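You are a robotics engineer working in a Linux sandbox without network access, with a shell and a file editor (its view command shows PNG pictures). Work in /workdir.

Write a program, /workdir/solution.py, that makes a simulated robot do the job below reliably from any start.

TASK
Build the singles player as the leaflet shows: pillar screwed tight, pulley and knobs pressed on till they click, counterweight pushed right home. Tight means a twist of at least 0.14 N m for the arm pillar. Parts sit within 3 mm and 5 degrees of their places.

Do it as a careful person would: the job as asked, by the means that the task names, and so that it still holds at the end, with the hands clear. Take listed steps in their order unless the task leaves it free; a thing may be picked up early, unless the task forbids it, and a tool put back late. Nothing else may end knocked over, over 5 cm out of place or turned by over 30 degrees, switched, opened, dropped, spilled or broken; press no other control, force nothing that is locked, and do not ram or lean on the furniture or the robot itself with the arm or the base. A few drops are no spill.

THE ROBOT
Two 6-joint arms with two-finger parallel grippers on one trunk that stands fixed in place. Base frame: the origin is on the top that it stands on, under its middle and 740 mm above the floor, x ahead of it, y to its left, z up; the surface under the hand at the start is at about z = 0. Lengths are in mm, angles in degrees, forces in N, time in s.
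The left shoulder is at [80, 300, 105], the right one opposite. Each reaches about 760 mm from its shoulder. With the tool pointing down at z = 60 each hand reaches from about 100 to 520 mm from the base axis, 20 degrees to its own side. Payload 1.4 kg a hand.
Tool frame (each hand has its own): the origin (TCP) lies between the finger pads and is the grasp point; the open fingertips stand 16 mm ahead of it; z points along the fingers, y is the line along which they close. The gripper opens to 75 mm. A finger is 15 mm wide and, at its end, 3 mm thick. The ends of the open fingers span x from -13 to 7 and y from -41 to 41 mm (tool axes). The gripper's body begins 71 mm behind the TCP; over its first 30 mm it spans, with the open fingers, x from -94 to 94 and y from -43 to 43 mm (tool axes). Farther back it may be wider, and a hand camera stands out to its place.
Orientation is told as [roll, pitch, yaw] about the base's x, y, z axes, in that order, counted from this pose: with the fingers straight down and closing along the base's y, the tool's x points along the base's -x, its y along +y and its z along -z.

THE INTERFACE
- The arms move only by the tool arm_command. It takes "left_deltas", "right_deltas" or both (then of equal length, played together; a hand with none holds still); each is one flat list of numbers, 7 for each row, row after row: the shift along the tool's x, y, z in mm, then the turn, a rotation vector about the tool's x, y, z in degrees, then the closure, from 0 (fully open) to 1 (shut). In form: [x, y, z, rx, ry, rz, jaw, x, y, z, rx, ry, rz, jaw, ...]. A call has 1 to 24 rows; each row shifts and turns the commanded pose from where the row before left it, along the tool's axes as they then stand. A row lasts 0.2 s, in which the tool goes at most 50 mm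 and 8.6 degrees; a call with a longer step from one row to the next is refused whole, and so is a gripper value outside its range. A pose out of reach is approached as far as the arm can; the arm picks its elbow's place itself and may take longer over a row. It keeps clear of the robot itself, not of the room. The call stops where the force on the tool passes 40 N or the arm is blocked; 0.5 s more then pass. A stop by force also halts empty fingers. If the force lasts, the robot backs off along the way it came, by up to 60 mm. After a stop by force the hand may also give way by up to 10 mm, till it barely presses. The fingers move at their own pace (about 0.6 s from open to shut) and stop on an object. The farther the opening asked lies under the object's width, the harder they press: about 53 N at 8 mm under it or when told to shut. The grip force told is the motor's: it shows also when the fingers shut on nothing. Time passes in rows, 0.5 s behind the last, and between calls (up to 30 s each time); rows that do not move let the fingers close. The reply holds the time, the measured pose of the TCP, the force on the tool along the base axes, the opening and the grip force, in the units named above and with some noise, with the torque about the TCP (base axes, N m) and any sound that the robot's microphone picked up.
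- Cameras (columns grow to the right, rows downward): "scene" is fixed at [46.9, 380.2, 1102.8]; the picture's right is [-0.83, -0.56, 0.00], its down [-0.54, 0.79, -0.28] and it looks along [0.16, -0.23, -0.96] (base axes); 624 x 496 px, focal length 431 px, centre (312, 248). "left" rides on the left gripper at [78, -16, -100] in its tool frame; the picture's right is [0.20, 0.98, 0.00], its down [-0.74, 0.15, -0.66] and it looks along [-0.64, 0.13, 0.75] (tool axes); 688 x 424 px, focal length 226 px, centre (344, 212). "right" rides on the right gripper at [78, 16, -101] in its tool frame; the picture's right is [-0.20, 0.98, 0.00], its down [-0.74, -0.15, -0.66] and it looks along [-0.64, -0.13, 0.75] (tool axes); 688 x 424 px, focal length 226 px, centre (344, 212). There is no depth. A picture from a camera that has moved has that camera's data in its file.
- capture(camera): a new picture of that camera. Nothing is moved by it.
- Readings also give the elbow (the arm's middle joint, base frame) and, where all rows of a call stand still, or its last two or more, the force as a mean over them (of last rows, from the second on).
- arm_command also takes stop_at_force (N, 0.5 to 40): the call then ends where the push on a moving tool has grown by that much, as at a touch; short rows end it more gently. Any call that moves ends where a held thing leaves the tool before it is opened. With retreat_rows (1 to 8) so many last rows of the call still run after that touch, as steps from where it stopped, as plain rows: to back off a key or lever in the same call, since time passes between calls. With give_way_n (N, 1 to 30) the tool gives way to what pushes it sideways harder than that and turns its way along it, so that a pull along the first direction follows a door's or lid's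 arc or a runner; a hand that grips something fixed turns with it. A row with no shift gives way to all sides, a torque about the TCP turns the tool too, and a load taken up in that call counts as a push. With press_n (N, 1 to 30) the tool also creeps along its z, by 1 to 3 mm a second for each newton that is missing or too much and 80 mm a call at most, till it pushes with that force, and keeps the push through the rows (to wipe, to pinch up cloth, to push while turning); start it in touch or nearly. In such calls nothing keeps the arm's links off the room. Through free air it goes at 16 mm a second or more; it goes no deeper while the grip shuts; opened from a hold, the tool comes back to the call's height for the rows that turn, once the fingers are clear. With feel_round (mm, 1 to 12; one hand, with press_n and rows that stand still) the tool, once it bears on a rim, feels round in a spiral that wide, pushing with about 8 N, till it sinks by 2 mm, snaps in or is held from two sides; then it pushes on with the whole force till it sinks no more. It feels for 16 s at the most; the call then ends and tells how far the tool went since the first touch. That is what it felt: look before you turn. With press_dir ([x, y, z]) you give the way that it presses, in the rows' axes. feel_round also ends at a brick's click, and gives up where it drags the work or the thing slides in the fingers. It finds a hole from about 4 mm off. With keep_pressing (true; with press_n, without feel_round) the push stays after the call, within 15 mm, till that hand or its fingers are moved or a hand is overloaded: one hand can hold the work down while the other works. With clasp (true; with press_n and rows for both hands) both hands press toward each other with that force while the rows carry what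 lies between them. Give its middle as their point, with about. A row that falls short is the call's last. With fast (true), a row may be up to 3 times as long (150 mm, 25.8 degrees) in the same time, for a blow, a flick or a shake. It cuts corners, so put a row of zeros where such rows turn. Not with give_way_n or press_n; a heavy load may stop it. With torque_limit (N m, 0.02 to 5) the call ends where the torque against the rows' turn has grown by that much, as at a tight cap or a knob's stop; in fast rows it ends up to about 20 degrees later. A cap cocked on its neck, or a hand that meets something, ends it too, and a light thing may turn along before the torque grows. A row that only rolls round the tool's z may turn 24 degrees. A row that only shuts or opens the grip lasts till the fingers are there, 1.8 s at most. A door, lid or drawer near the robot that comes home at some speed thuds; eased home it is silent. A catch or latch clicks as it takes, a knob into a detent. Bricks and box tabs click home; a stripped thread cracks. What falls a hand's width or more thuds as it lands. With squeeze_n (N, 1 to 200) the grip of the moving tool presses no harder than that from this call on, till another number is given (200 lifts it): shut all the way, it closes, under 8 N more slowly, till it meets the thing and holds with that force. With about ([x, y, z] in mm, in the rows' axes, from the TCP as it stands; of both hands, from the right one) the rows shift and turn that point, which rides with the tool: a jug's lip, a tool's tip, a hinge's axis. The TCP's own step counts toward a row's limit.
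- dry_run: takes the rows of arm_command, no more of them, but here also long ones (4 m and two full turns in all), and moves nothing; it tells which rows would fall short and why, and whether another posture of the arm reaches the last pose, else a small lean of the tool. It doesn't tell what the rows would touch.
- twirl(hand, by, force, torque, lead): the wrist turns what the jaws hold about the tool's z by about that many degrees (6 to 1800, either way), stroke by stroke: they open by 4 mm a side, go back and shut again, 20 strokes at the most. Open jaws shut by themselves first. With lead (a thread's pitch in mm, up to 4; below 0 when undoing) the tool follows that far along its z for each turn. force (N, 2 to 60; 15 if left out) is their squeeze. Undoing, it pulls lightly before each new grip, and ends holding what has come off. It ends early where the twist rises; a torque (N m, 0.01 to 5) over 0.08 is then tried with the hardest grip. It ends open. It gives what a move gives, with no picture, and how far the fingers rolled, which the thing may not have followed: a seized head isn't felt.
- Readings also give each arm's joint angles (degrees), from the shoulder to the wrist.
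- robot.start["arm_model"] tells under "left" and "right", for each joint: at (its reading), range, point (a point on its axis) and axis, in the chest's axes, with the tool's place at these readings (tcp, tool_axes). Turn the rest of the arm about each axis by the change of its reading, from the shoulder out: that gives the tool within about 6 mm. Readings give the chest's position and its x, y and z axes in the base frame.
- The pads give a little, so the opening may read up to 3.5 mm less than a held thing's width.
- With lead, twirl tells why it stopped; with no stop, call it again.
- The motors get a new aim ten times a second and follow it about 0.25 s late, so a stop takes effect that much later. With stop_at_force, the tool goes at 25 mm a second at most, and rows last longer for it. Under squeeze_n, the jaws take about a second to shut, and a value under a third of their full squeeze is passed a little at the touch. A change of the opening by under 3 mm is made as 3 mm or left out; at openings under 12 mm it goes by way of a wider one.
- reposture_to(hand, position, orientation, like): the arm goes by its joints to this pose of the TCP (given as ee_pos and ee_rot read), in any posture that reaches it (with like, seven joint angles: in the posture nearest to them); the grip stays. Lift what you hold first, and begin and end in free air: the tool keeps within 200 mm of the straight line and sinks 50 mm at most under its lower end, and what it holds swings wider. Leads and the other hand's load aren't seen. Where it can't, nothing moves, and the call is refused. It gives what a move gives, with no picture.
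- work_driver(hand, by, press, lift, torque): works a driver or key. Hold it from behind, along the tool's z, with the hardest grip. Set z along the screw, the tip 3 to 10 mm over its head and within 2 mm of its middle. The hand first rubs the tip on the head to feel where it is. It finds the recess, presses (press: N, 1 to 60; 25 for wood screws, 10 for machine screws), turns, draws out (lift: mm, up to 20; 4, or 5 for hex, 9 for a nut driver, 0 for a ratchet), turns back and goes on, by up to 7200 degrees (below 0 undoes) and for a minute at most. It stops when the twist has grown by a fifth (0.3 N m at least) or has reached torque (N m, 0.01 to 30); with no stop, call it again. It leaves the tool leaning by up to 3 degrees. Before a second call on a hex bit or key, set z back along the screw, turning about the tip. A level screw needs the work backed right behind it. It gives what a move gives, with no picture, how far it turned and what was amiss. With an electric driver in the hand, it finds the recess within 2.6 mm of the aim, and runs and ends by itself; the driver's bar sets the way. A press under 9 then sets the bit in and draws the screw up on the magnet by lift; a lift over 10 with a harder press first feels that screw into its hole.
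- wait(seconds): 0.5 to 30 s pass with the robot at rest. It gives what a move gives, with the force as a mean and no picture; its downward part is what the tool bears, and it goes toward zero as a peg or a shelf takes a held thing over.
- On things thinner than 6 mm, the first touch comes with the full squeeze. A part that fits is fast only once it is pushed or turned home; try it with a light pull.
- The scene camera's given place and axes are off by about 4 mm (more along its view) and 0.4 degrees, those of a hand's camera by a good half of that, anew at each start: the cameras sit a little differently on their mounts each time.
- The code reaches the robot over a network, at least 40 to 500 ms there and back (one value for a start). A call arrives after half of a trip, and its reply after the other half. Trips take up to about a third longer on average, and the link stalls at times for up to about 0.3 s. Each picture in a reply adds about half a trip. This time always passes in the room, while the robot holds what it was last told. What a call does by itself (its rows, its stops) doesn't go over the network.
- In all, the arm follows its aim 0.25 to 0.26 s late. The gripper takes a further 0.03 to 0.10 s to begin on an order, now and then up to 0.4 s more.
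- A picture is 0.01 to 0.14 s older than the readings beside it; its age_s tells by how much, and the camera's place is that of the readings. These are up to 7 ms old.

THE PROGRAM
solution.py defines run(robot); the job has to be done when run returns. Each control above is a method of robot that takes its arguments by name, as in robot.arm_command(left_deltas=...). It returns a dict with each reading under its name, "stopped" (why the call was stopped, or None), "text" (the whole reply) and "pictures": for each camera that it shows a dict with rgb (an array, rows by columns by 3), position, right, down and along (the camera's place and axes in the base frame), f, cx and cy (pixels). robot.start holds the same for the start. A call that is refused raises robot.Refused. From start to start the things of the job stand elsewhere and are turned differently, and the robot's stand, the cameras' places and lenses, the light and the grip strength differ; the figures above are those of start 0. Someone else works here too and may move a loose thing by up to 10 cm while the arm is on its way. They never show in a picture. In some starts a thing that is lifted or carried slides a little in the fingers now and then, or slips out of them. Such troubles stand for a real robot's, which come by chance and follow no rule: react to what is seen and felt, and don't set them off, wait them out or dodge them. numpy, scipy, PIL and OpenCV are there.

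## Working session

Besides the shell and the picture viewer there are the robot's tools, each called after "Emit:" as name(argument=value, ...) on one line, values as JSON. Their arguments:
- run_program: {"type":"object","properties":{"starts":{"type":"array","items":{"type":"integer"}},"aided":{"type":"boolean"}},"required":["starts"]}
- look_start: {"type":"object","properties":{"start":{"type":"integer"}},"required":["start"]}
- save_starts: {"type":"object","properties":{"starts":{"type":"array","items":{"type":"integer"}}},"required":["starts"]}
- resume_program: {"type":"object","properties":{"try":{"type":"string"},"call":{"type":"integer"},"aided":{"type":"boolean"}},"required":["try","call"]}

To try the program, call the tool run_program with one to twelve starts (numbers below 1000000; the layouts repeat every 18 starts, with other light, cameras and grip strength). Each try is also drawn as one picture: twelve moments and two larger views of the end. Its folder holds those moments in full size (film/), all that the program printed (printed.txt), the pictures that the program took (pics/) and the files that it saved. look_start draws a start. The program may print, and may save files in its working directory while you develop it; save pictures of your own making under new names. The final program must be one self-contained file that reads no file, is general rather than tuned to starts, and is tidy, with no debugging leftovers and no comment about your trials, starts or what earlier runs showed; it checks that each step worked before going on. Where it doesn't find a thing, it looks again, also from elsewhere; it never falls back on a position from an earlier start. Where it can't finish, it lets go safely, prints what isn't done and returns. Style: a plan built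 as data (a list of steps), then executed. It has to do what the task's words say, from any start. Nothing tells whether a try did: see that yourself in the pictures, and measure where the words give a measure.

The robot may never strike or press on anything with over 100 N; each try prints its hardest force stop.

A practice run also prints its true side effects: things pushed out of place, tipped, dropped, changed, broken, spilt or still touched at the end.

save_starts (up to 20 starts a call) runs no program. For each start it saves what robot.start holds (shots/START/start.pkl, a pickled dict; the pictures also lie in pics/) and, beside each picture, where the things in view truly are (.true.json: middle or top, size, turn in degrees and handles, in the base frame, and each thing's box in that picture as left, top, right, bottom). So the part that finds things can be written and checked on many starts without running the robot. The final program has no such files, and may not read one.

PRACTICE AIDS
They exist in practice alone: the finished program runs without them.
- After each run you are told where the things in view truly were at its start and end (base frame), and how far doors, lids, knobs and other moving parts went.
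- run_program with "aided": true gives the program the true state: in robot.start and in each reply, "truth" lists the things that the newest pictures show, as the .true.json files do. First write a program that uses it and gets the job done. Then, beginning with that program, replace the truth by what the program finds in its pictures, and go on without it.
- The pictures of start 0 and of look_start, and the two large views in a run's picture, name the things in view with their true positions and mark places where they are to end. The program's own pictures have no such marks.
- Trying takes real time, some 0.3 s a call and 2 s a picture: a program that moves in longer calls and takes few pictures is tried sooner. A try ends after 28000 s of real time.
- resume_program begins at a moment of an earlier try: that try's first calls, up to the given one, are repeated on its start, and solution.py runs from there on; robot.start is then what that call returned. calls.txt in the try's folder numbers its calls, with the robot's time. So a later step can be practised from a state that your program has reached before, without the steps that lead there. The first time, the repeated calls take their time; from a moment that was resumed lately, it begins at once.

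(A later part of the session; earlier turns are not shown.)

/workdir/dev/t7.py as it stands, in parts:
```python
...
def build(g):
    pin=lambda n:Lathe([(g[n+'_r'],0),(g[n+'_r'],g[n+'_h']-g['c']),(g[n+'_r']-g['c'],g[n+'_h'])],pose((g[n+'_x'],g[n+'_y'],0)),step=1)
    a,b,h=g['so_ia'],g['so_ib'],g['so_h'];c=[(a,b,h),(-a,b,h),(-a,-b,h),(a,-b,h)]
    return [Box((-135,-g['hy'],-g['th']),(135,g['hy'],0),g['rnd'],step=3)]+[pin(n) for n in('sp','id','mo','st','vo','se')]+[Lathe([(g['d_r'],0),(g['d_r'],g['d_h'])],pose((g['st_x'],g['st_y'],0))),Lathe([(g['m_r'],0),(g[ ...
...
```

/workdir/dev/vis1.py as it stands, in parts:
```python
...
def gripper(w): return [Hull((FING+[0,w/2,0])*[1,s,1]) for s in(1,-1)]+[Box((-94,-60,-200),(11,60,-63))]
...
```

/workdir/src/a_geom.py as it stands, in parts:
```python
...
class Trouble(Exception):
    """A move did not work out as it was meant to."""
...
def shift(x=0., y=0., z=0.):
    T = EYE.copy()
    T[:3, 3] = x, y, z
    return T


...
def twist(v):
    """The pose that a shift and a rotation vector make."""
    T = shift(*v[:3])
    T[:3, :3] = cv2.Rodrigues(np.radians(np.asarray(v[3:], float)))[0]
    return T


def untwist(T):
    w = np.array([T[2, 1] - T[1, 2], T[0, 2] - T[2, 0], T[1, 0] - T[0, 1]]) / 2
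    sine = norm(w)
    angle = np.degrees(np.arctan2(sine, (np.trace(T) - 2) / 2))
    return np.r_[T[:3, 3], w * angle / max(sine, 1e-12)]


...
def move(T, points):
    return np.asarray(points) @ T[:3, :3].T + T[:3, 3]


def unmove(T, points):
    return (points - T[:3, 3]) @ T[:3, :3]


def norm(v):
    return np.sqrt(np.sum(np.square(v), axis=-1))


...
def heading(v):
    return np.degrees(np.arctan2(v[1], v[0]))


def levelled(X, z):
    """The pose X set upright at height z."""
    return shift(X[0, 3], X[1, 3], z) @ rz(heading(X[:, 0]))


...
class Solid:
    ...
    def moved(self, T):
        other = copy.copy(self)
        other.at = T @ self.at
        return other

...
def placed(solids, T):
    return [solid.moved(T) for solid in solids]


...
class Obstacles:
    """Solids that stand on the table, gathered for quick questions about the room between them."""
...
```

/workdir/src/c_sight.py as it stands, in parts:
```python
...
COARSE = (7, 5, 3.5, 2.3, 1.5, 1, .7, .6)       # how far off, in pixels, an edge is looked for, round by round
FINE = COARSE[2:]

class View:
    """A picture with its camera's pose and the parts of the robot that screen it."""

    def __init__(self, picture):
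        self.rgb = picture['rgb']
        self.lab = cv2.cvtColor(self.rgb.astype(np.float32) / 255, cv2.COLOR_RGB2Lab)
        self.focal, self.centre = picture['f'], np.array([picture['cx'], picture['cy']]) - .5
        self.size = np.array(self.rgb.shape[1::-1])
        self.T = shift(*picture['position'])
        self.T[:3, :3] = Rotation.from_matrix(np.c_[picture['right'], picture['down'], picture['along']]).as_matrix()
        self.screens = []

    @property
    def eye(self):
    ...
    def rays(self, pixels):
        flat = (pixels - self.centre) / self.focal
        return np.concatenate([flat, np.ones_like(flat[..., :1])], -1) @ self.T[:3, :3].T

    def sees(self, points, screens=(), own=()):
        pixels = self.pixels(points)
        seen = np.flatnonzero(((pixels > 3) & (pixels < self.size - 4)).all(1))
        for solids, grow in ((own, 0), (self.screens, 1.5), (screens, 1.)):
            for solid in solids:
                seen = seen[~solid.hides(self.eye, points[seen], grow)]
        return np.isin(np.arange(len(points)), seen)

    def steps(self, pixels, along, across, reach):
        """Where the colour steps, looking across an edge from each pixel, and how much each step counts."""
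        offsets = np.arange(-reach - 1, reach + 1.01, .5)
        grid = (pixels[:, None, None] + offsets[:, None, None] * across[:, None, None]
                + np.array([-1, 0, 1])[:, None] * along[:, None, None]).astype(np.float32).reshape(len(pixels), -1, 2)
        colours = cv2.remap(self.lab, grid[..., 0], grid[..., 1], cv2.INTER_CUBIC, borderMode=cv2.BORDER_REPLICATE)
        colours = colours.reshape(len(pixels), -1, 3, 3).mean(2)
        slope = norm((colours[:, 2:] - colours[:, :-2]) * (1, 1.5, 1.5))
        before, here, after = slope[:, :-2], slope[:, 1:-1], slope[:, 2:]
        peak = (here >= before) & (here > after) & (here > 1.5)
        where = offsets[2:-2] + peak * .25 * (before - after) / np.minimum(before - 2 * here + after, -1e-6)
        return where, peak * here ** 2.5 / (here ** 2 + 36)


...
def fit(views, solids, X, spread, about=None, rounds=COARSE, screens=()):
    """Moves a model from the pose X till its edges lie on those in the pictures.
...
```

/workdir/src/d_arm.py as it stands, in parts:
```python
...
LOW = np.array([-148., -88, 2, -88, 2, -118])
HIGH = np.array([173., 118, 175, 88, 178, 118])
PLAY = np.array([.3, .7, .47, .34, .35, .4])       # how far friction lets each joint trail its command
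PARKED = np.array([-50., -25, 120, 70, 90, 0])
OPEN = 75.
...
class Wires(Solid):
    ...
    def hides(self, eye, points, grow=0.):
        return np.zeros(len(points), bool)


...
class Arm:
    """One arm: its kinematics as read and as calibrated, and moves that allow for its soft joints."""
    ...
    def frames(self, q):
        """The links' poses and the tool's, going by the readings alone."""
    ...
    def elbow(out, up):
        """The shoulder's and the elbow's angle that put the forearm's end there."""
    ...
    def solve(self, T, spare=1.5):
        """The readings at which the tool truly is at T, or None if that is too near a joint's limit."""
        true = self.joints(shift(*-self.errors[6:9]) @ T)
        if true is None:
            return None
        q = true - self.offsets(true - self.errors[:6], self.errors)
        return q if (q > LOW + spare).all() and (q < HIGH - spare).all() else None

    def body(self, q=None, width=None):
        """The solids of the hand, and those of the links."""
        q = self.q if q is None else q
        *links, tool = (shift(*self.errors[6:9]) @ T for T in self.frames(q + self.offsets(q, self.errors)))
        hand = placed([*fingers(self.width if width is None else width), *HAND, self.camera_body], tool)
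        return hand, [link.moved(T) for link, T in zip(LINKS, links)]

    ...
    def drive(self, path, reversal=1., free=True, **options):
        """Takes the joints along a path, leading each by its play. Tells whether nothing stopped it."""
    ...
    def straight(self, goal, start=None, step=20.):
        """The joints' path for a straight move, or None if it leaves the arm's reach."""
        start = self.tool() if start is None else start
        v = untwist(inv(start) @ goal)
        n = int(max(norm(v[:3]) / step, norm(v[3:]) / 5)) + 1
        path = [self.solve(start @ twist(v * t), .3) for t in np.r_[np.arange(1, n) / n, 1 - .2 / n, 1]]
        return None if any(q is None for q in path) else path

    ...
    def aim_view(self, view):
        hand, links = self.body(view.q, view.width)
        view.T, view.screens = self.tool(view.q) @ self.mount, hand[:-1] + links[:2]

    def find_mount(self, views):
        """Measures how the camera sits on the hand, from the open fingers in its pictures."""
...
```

```bash
cd /workdir; cat > build.sh <<'E'
#!/bin/bash
# usage: build.sh [dev add-on files]
cd /workdir; cat src/[a-z]_*.py > dev/sol.py; cat dev/sol.py "$@" > solution.py; python3 -m py_compile solution.py; wc -l dev/sol.py
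E
chmod +x build.sh; ./build.sh; cat > dev/s5.py <<'E'
import sys;sys.path.insert(0,'dev')
from sol import *
import pickle,json,glob
np.set_printoptions(suppress=True,precision=2,linewidth=200)
def truth(s):
    T={}
    for f in glob.glob(f'shots/{s}/pics/*.true.json'):
        for t in json.load(open(f))['things']:T[t['name']]=t
    return T
if __name__=='__main__':
  ims=[]
  for s in range(18):
    d=pickle.load(open(f'shots/{s}/start.pkl','rb'));out=[]
    for c in ('scene','left','right'):
        v=View(d['pictures'][c]);lab=v.lab.reshape(-1,3);rgb=v.rgb.reshape(-1,3)
        blue=(lab[:,2]<-10)&(lab[:,0]>35);tan=(lab[:,2]>20)&(lab[:,0]>45)
        out+=[np.median(rgb[blue],0).astype(int) if blue.sum()>3000 else '-',np.median(rgb[tan],0).astype(int) if tan.sum()>3000 else '-']
    print(s,*out)
    ims.append(cv2.resize(d['pictures']['scene']['rgb'][...,::-1],None,fx=.52,fy=.52,interpolation=cv2.INTER_AREA))
  cv2.imwrite('dev/v.png',np.vstack([np.hstack(ims[i:i+6]) for i in (0,6,12)]))
E
python3 dev/s5.py
```

```text
670 dev/sol.py
0 [102 130 154] [164 149 109] [ 87 108 129] [163 144 105] [130 154 180] [178 152 108]
1 [108 125 143] [168 142  97] [108 119 135] [177 141  95] [119 135 151] [175 140  94]
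2 [116 136 152] [185 155 101] - [171 145  96] [110 132 147] [187 157 104]
3 [102 123 141] [154 132  89] [ 91 109 127] [170 144  97] [102 122 141] [165 138  95]
4 [ 93 109 130] [154 128  88] [102 122 149] [169 141  99] [107 128 154] [167 138  97]
5 [104 119 135] [159 131  88] - [140 114  75] [108 124 139] [190 154 100]
6 [ 84 100 116] [144 121  83] - [138 111  72] [ 81  99 114] [144 124  84]
7 [ 92 107 123] [139 117  80] [ 93 110 125] [146 123  82] [ 95 114 129] [158 135  91]
8 - [169 136  92] - [174 147 102] [158 181 199] [243 203 137]
9 [122 146 169] [210 180 128] [ 79  95 112] [138 119  81] [102 129 157] [178 160 119]
10 [ 78 100 122] [135 123  88] [ 86 108 130] [137 121  86] [ 98 115 133] [155 125  86]
11 [102 122 142] [156 132  93] [115 138 161] [171 148 106] [132 156 179] [205 172 122]
12 [ 93 111 129] [151 128  88] [ 92 109 126] [156 131  91] [109 126 144] [161 131  89]
13 - [156 129  82] - [195 163 107] - [147 120  77]
14 [104 121 140] [170 143  98] [106 118 134] [164 131  87] [104 119 135] [148 119  79]
15 [ 95 110 133] [152 125  87] [101 118 142] [172 143 100] [111 132 160] [169 140 100]
16 [115 130 146] [188 153 102] - [177 138  91] - [193 136  85]
17 - [169 137  92] - [149 126  83] [ 91 107 123] [151 125  84]
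```

View /workdir/dev/v.png

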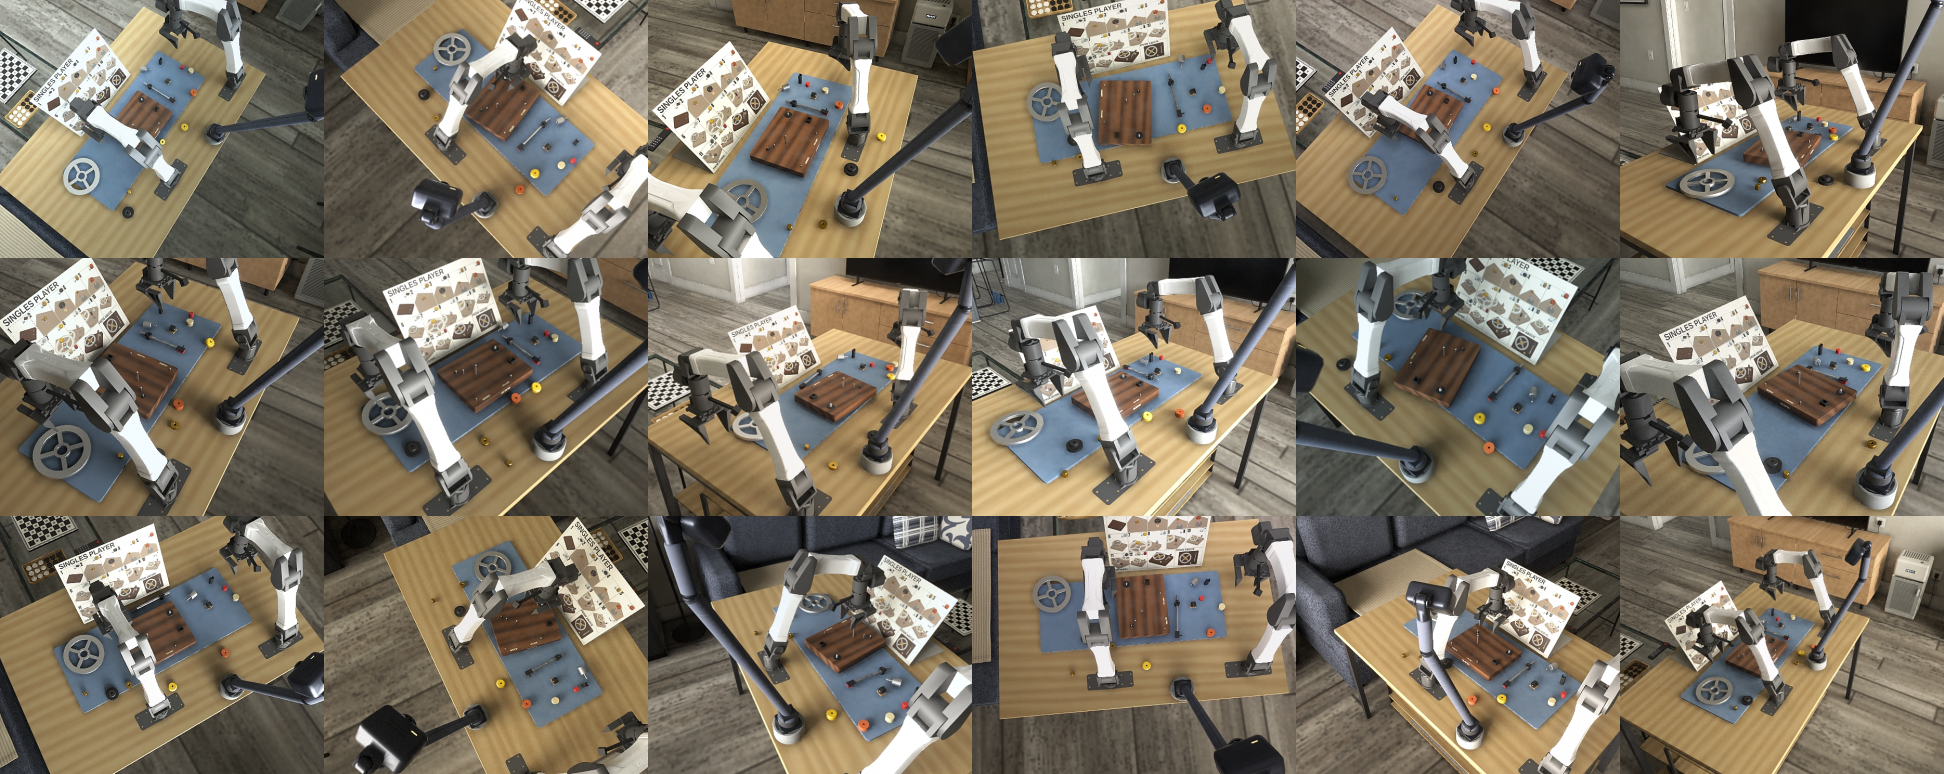

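```bash
cd /workdir/src; sed -i 's/PARKED = np.array(\[-50., -25, 120, 70, 90, 0\])/PARKED = np.array([-50., -25, 100, 75, 90, 0])/' d_arm.py
python3 - <<'E'
s=open('c_sight.py').read()
s=s.replace('''

class View:''','''
# Colours as log(red / green), log(blue / green) and log(brightness / the table's), with how far each strays.
COLOURS = {'table': ((.15, -.37, 0), (.05, .09, .4)),
           'blue': ((-.17, .15, -.1), (.06, .06, .4)),
           'brown': ((.42, -.3, -.7), (.09, .12, .5)),
           'white': ((0, -.03, .45), (.04, .06, .3)),
           'grey': ((0, 0, .05), (.04, .06, .3)),
           'black': ((0, .02, -1.1), (.07, .1, .45)),
           'red': ((1.2, -.05, -.3), (.35, .2, .4)),
           'orange': ((.7, -.6, 0), (.15, .2, .35)),
           'yellow': ((.2, -1.3, -.1), (.1, .4, .55)),
           'cream': ((.05, -.27, .35), (.03, .06, .2))}
NAMES = list(COLOURS)


def colour_names(rgb):
    """The nearest of COLOURS for each pixel, once the table has set the white balance."""
    r, g, b = np.log(cv2.GaussianBlur(rgb.astype(np.float32), (0, 0), .6) + 4).transpose(2, 0, 1)
    tones = np.dstack([r - g, b - g, np.log(rgb.mean(2, dtype=np.float32) + 4)])
    wood = (abs(tones[..., 0] - .15) < .14) & (abs(tones[..., 1] + .38) < .17) & (tones[..., 2] > 4.3)
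    usual = np.median(tones[wood], axis=0) - COLOURS['table'][0] if wood.sum() > 2000 else (0, 0, 4.9)
    tones -= np.float32(usual)
    return np.argmin([np.square((tones - np.float32(mean)) / np.float32(stray)).sum(2) + 2 * np.log(stray).sum()
                      for mean, stray in COLOURS.values()], axis=0).astype(np.uint8)


class View:''',1)
s=s.replace('''        self.screens = []

    @property''','''        self.names = colour_names(self.rgb)
        self.screens = []

    @property''',1)
s=s.replace('''    def steps(self''','''    def evidence(self, colour, against, stride):
        """Far points behind a grid of pixels, with +1 where the colour shows and -1 where it plainly doesn't."""
        v, u = np.mgrid[stride // 2:self.size[1]:stride, stride // 2:self.size[0]:stride].reshape(2, -1)
        names = self.names[v, u]
        votes = 1. * (names == NAMES.index(colour)) - np.isin(names, [NAMES.index(name) for name in against])
        far = self.eye + 3000 * self.rays(np.c_[u, v])
        on_table = TABLE.hides(self.eye, far) | (colour == 'white')
        keep = (votes != 0) & on_table & self.sees(self.eye + (far - self.eye) * .3)
        return far[keep], votes[keep]

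    def steps(self''',1)
s+='''

def best_of(score, start, spread, rounds=9, tries=50):
    """Where the score is highest, by a shrinking random search."""
    random = np.random.default_rng(0)
    best, spread = np.array([start], float), np.array(spread, float)
    for _ in range(rounds):
        guesses = np.vstack([best, best.mean(0) + spread * random.normal(size=(tries, len(spread)))])
        best = guesses[np.argsort([-score(guess) for guess in guesses])[:8]]
        spread = .4 * spread + .6 * best.std(0)
    return best[0]
'''
open('c_sight.py','w').write(s)
E
cat > e_cell.py <<'E'


# ---------------------------------------------------------------- the work cell: what stands where, and ways through it

FLAT = (12, 12, .01, .01, .01, 3)       # the spread for a thing that lies level at a known height
GROUND = ('table', 'blue')


def joint_path(arm, stations, step, swing):
    """Joint angles from station to station, slowing down at each."""
    path = []
    for a, b in zip(stations, stations[1:]):
        points = np.array([arm.frames(a + (b - a) * t)[-1][:3, 3] for t in np.linspace(0, 1, 4)])
        n = int(max(norm(np.diff(points, axis=0)).sum() / step, norm(b - a) / swing)) + 2
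        t = np.arange(1, n + 1) / n
        path += list(a + (b - a) * (t - .12 * np.sin(2 * np.pi * t))[:, None])
    return path


def raised(arm, q, lift):
    """A posture like q with the hand higher; it draws in and tips outward as the joints demand."""
    foot, _, _, wrist, _ = arm.frames(q)
    out, _, up = unmove(foot, wrist[:3, 3]) + (-20, 0, lift)
    angles = arm.elbow(min(out, np.sqrt(max(500 ** 2 - up ** 2, 0))), up) if lift else None
    return q if angles is None else np.clip(np.r_[q[0], angles, q[1:4].sum() - angles.sum(), q[4:]], LOW + 2, HIGH - 2)


class Cell:
    def __init__(self, robot):
        self.robot = robot
        self.arms = [Arm(robot, 'left'), Arm(robot, 'right')]
        self.mat = self.plinth = self.leaflet = None
        self.loose = {}         # where the parts lie that are not built in
        self.built = []         # the steps that are done
        self.views = []

    def other(self, arm):
        return self.arms[arm is self.arms[0]]

    def assembly(self):
        return [solid for step in self.built for solid in placed(step.part.solids, self.plinth @ step.seat)]

    def things(self, but=None):
        """The solids of all that stands on the mat and the table."""
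        loose = [solid for part, X in self.loose.items() if part is not but for solid in placed(part.solids, X)]
        return [*placed(PLINTH, self.plinth), *self.assembly(), *loose, *placed(LEAFLET, self.leaflet), *STAND]

    def obstacles(self, arm, but=None, parked=False):
        hand, links = self.other(arm).body(PARKED if parked else None)
        return Obstacles([TABLE, *placed(MAT, self.mat), *self.things(but), *hand, *links])

    def room(self, arm, q, obstacles, enough, load=(), width=None):
        """The least gap between the arm, with what it holds, and all else."""
        hand, links = arm.body(q, width)
        movers = hand + placed(load, arm.tool(q))
        least = obstacles.room(movers + links[1:], enough)
        return least if least < 0 else Obstacles(links[:2]).room(movers, least)

    def route(self, arm, goal, load=(), margin=14.):
        """Stations in joint space that lead to the goal clear of everything."""
        obstacles, ends = self.obstacles(arm), (arm.q, goal)
        spots = [arm.tool(q)[:3, 3] for q in ends]
        snug = [self.room(arm, q, obstacles, margin, load) - 1.5 for q in ends]

        def free(stations):
            path = joint_path(arm, stations, 9, 2.5)
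            for i in np.argsort(np.arange(len(path)) % 5, kind='stable'):
                at = arm.tool(path[i])[:3, 3]
                need = min(margin, *(gap + max(0, norm(at - spot) - 15) / 4 for gap, spot in zip(snug, spots)))
                if self.room(arm, path[i], obstacles, need, load) < need:
                    return False
            return True

        random = np.random.default_rng(0)
        for lift in (0, 20, 45, 80, 130, 190):
            top = max(spot[2] for spot in spots) + lift
            for lifts in ((lift, lift), [top - spot[2] for spot in spots]):
                stations = [arm.q, *(raised(arm, q, up) for q, up in zip(ends, lifts) if up > 1), goal]
                if free(stations):
                    return stations
        for _ in range(80):
            first, last = (raised(arm, q, random.uniform(20, 200)) for q in ends)
            between = np.r_[(first[0] + last[0]) / 2, PARKED[1:]] + random.normal(size=6) * (15, 15, 20, 15, 20, 50)
            stations = [arm.q, first, np.clip(between, LOW + 3, HIGH - 3), last, goal]
            if free(stations):
                return stations
        raise Trouble(f'the {arm.name} arm finds no free way')

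    def travel(self, arm, goal, load=(), margin=14.):
        if not arm.drive(joint_path(arm, self.route(arm, goal, load, margin), 36, 7)):
            raise Trouble(f'the {arm.name} arm was stopped on its way')

    def park(self, arm):
        if abs(arm.q - PARKED).max() > 3:
            self.travel(arm, PARKED)

    def look(self, arm):
        view = arm.look()
        view.screens += sum(self.other(arm).body(), [])
        self.views.append(view)
        return view

    def overview(self):
        view = View(self.robot.capture(camera='scene')['pictures']['scene'])
        view.screens = [solid for arm in self.arms for solid in sum(arm.body(), [])]
        return view

    # Finding the big things

    def find_flat(self, views, solids, against, z, spread, turns):
        """Where a big thing of one colour lies, from the patch of that colour."""
        proofs = [(view.eye, *view.evidence(solids[0].colour, against, 7)) for view in views]
        spots = np.vstack([eye + (far - eye)[votes > 0] * ((z - eye[2]) / (far[votes > 0, 2:] - eye[2]))
                           for eye, far, votes in proofs])
        if len(spots) < 20:
            raise Trouble(f'nothing {solids[0].colour} is in sight')

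        def score(v):
            solid = solids[0].moved(shift(v[0], v[1], z) @ rz(v[2]))
            return sum(votes[solid.hides(eye, far)].sum() for eye, far, votes in proofs)

        x, y, yaw = max((best_of(score, (*np.median(spots, axis=0)[:2], yaw), spread) for yaw in turns), key=score)
        return shift(x, y, z) @ rz(yaw)

    def find_plinth(self, views):
        rough = self.find_flat(views, PLINTH, GROUND, PLINTH_TOP, (30, 30, 20), (0, 60, 120))
        fits = [fit(views, PLINTH, rough @ rz(yaw), FLAT) for yaw in (0, 180)]
        self.plinth = max(fits, key=lambda f: fit(views, PLINTH[1:], f.pose, (1,) * 6, rounds=(1,)).support).pose

    def find_leaflet(self, views):
        proofs = [(view.eye, *view.evidence('white', GROUND + ('black',), 9)) for view in views]

        def pose(v):
            return levelled(self.mat, 0) @ shift(183 + np.clip(v[0], -25, 25), v[1]) @ rz(np.clip(v[2], -5, 5))

        def score(v):
            solid = LEAFLET[0].moved(pose(v))
            return sum(votes[solid.hides(eye, far)].sum() for eye, far, votes in proofs)

        self.leaflet = pose(best_of(score, (0, 0, 0), (5, 70, 1)))

    def get_bearings(self):
        """Lifts the arms out of the way and finds the mat, the plinth and the leaflet."""
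        for arm in self.arms:
            arm.drive(joint_path(arm, [arm.q, raised(arm, arm.q, 90), PARKED], 36, 7))
        view = self.overview()
        self.mat = self.find_flat([view], MAT, ['table'], MAT_TOP, (25, 70, 4), (0,))
        self.mat = fit([view], MAT, self.mat, FLAT, rounds=FINE).pose
        self.find_plinth([view])
        self.find_leaflet([view])

    # Calibration

    def lookouts(self, arm):
        """Many postures that keep the hand high, each with its camera's pose."""
        random, found = np.random.default_rng(arm.side + 1), []
        for q in random.uniform((-110, -45, 50, 25, 50, -112), (110, 45, 130, 85, 130, 112), (9000, 6)):
            tool = arm.tool(q)
            camera = tool @ arm.mount
            if 140 < tool[2, 3] < 300 and tool[2, 2] < -.65 and camera[2, 2] < -.45 and camera[2, 3] > 200:
                found.append((q, camera))
        return found

    @staticmethod
    def in_frame(camera, points):
        """Which points a hand's camera at that pose has in its picture, past the gripper."""
        p = unmove(camera, points)
        across, down = abs(p[..., 0]) / np.maximum(p[..., 2], 1), p[..., 1] / np.maximum(p[..., 2], 1)
        return (across < 1.4) & (abs(down) < .86) & ((down < -.15) | (across > .9))

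    def calibration_postures(self, arm, count):
        """Postures as unlike as can be that all show the plinth from nearby."""
        corners = move(self.plinth, [(x, y, 0) for x in (-125, 0, 125) for y in (-100, 0, 100)])
        rated = sorted(self.lookouts(arm), key=lambda pair: norm(pair[1][:3, 3] - self.plinth[:3, 3])
                       - 45 * self.in_frame(pair[1], corners).sum())
        obstacles = self.obstacles(arm, parked=True)
        pool = np.array(list(itertools.islice(
            (q for q, _ in rated if self.room(arm, q, obstacles, 45) >= 45), 150)))
        chosen = [pool[0]]
        while len(chosen) < count:
            apart = [norm((pool - q) / (1.5, 1, 1, 1, 1, 3)) for q in chosen]
            chosen.append(pool[np.argmax(np.min(apart, axis=0))])
        return sorted(chosen, key=lambda q: q[5])

    def sightings(self, view, rough):
        """The plinth's and the mat's pose in a picture's own frame, each with the weight it deserves."""
        marks = {'plinth': (PLINTH, self.plinth), 'mat': (MAT, self.mat)}
        twisted = EYE
        if rough:
            proofs = [(MAT[0].moved(self.mat), *view.evidence('blue', ['table'], 12)),
                      (PLINTH[0].moved(self.plinth), *view.evidence('brown', GROUND, 12))]

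            def turned(v):
                return view.T @ twist(np.r_[0, 0, 0, v]) @ inv(view.T)

            twisted = turned(best_of(lambda v: sum(votes[solid.moved(turned(v)).hides(view.eye, far)].sum()
                                                   for solid, far, votes in proofs), (0, 0, 0), (3, 3, 3), 6, 30))
        found = []
        for name, (solids, X) in marks.items():
            screens = placed(PLINTH[:1] * (name == 'mat'), twisted @ self.plinth)
            screens += placed(LEAFLET, twisted @ self.leaflet) + STAND
            spread = (12, 12, 12, 2, 2, 2) if rough else (3, 3, 3, .6, .6, .6)
            seen = fit([view], solids, twisted @ X, spread, view.T, COARSE if rough else FINE, screens)
            if seen.support > .45 and seen.count > 60:
                scatter = np.linalg.inv(seen.info + 1e-5 * np.eye(6)) + np.diag(np.repeat((.5, .15), 3) ** 2)
                found.append((view, name, inv(view.T) @ seen.pose, np.linalg.cholesky(np.linalg.inv(scatter)).T))
        return found

    def adjust(self, sightings):
        """Finds the arms' errors and the plinth's and mat's places that explain the sightings best."""
        usual = np.array([1.5, 1.5, 1.5, 4, 3, 3, 20, 20, 15, .5, .5, .5])

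        def unpack(x):
            return ({arm: x[12 * i:12 * i + 12] for i, arm in enumerate(self.arms)},
                    {'plinth': shift(*x[24:26], PLINTH_TOP) @ rz(x[26]), 'mat': shift(*x[27:29], MAT_TOP) @ rz(x[29])})

        def misses(x):
            errors, marks = unpack(x)
            out = [weight @ untwist(inv(view.arm.tool(view.q, errors[view.arm]) @ view.arm.mount)
                                    @ marks[name] @ inv(seen)) for view, name, seen, weight in sightings]
            out = [miss / np.sqrt(1 + norm(miss) / 6) for miss in out]
            for arm in self.arms:
                drift = arm.tool(arm.home, errors[arm]) - arm.frames(arm.home)[-1]
                out += [errors[arm] / usual, drift[:3, 3] / 4]
            return np.concatenate(out)

        start = np.concatenate([*(arm.errors for arm in self.arms),
                                *((X[0, 3], X[1, 3], heading(X[:, 0])) for X in (self.plinth, self.mat))])
        errors, marks = unpack(least_squares(misses, start, x_scale='jac', ftol=1e-4).x)
        self.plinth, self.mat = marks['plinth'], marks['mat']
        for arm in self.arms:
            arm.errors = errors[arm]
        for view in self.views:
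            view.arm.aim_view(view)

    def calibrate(self):
        for arm in self.arms:
            views = []
            for q in self.calibration_postures(arm, 7):
                self.travel(arm, q, margin=40)
                views.append(self.look(arm))
            self.travel(arm, PARKED, margin=40)
            arm.find_mount(views)
            for view in views:
                arm.aim_view(view)
        for rough in (True, False, False):
            self.adjust([seen for view in self.views for seen in self.sightings(view, rough)])
E
cd ..; cat > dev/hook.py <<'E'


# ======== development hook
import pickle as _pk, time as _time
np.set_printoptions(suppress=True, precision=2, linewidth=200)
class Spy:
    def __init__(s, robot):
        s.r = robot; s.start = robot.start; s.Refused = robot.Refused; s.log = []; s.truth = {}; s.last = robot.start; s.t0 = _time.time()
        s.note(robot.start)
    def note(s, r):
        for t in r.get('truth') or []: s.truth[t['name']] = t
    def __getattr__(s, name):
        def call(**k):
            r = getattr(s.r, name)(**k); s.note(r)
            if 't' in r: s.last = r
            s.log.append((name, k, {a: b for a, b in r.items() if a != 'pictures'}, {c: {a: b for a, b in p.items() if a != 'rgb'} for c, p in r.get('pictures', {}).items()}))
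            extra = [l for l in r['text'].split('\n') if not re.match(r'(t:|left_|right_|chest|left joints|right joints)', l)]
            if extra and name not in ('capture', 'dry_run'): print(f'   [{len(s.log)}]', name, {a: b for a, b in k.items() if 'deltas' not in a}, ' | '.join(extra))
            return r
        return call
    def save(s, **more):
        _pk.dump(dict(log=s.log, start={a: b for a, b in s.start.items() if a != 'pictures'}, **more), open('data.pkl', 'wb'))
        print('calls', len(s.log), 'pictures', sum(l[0] == 'capture' for l in s.log), 'wall', round(_time.time() - s.t0), 'cpu', round(_time.process_time()), 'sim', s.last['t'])
E
cat > dev/x1.py <<'E'
def run(robot):
    spy = Spy(robot); c = Cell(spy)
    try:
        c.get_bearings()
        for n, X in (('blue work mat', c.mat), ('walnut plinth', c.plinth), ('singles player leaflet', c.leaflet)):
            t = spy.truth.get(n, {}); print(n, X[:3, 3], round(heading(X[:, 0]), 1), t.get('centre'), t.get('yaw'))
        c.calibrate()
        print(c.plinth[:3, 3], heading(c.plinth[:, 0]), c.mat[:3, 3], heading(c.mat[:, 0]))
        for arm in c.arms:
            print(arm.errors, untwist(inv(arm.rated_mount) @ arm.mount))
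            ob = c.obstacles(arm, parked=True); rng = np.random.default_rng(5); n = 0
            while n < 8:
                T = shift(rng.uniform(100, 480), arm.side * rng.uniform(-150, 600), rng.uniform(80, 130)) @ rz(rng.uniform(-180, 180)) @ ry(rng.uniform(-35, 10)) @ ry(180)
                q = arm.solve(T @ shift(z=-25)); 
                if q is None or arm.solve(T) is None or c.room(arm, arm.solve(T), ob, 20) < 20: continue
                n += 1; c.travel(arm, q); out = [norm(untwist(inv(T @ shift(z=-25)) @ arm.tool())[:3])]
                for a in range(4):
                    arm.drive(arm.straight(T), reversal=.55 if a else 1); out.append(norm(untwist(inv(T) @ arm.tool())[:3]))
                    out.append(arm.q - arm.solve(T))
                print(np.array(out[:1] + out[1::2]), out[2], out[4], arm.droop)
                c.look(arm)
            c.park(arm)
    finally:
        spy.save()
E
./build.sh dev/hook.py dev/x1.py; cat > dev/s6.py <<'E'
from s5 import *
import time
class Fake:
    def __init__(s,n): s.start=pickle.load(open(f'shots/{n}/start.pkl','rb'))
    def capture(s,camera): return s.start
if __name__=='__main__':
  for s in range(18):
    t=time.time();c=Cell(Fake(s));v=c.overview();T=truth(s)
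    c.mat = c.find_flat([v], MAT, ['table'], MAT_TOP, (25, 70, 4), (0,));c.mat = fit([v], MAT, c.mat, FLAT, rounds=FINE).pose;c.find_plinth([v]);c.find_leaflet([v])
    o=[]
    for n,X,a in (('blue work mat', c.mat,90), ('walnut plinth', c.plinth,0), ('singles player leaflet', c.leaflet@shift(96),90)):
        if n in T:o+=[np.r_[X[:2,3]-T[n]['centre'][:2],(heading(X[:,0])-a-T[n]['yaw']+180)%360-180].round(0)]
    print(s,*o,round(time.time()-t,1))
  t=time.time();print(np.array(c.calibration_postures(c.arms[0],7)),time.time()-t);print(np.array(c.calibration_postures(c.arms[1],7)))
E
python3 dev/s6.py
```

```text
963 dev/sol.py
0 [-5. -3.  0.] [-4. -7.  0.] [-1. -3. -0.] 1.5
1 [-3. -1.  0.] [-2. -1. -0.] [ 6. -3.  1.] 1.6
2 [  5. -10.   0.] 1.6
3 [-6.  4. -0.] [-4.  3. -0.] [-3. 11. -1.] 1.6
4 [  4. -12.   0.] [  5. -16.   1.] [ 18. -25.   0.] 1.4
5 [16.  5.  1.] [17. -1.  0.] [  19. -201.    0.] 1.4
6 [-6.  3. -0.] [-6.  5.  0.] [ 3. -4.  0.] 1.5
7 [ 2. -4. -0.] [ 2. -5. -0.] [ 23. -17.  -1.] 1.6
8 [  8. -25.   0.] [  8. -15.  -0.] 1.6
9 [ 0.  5. -0.] [ 0.  7. -0.] [ 11. -20.   2.] 1.4
10 [ -4. -77.   0.] [-4. -5.  0.] [-1. -5.  1.] 1.7
11 [ 8. -6. -0.] [ 8. -5.  0.] 1.5
12 [-1.  8. -0.] [-0.  7. -0.] [10.  4.  1.] 1.4
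13 [-2. -5.  0.] [-2. -4.  0.] [10.  2. -0.] 1.6
14 [  0. -10.   0.] [-0. -8. -0.] [11. 16. -2.] 1.5
15 [-0. -6. -0.] [ 0. -5.  0.] [ 3. -9. -1.] 1.7
16 [ 7. -1. -0.] [ 7. -1. -0.] [9. 6. 2.] 1.5
17 [ 5. -7. -0.] [  5. -10.   0.] [ 12. -58.  -3.] 1.3
[[ 61.4   31.61  64.34  54.67 119.36 -88.52]
 [ 95.31 -43.27 119.04  67.76 121.59 -63.12]
 [ 38.59  -4.95  91.31  77.81  72.03 -11.84]
 [-38.92 -25.22 127.76  59.23  54.25  46.02]
 [ 32.78  31.15  57.88  84.99  99.94  63.86]
 [ 44.17 -27.26 128.5   43.04  95.56  73.25]
 [-27.7    3.63  80.86  74.92  52.31 101.56]] 0.6263144016265869
[[ 86.53  -2.17 110.06  57.15 120.2  -83.79]
 [ 66.2   38.63  51.04  73.3  102.53 -73.3 ]
 [ 33.33  13.35  88.87  66.22  61.26 -11.15]
 [ 35.37 -30.71 110.98  84.2   98.93  46.15]
 [  5.16 -37.   128.56  59.28  50.51  61.07]
 [  7.37  32.29  59.51  84.64  53.6  105.46]
 [ 29.56   9.2   98.37  34.49 104.42 109.86]]
```

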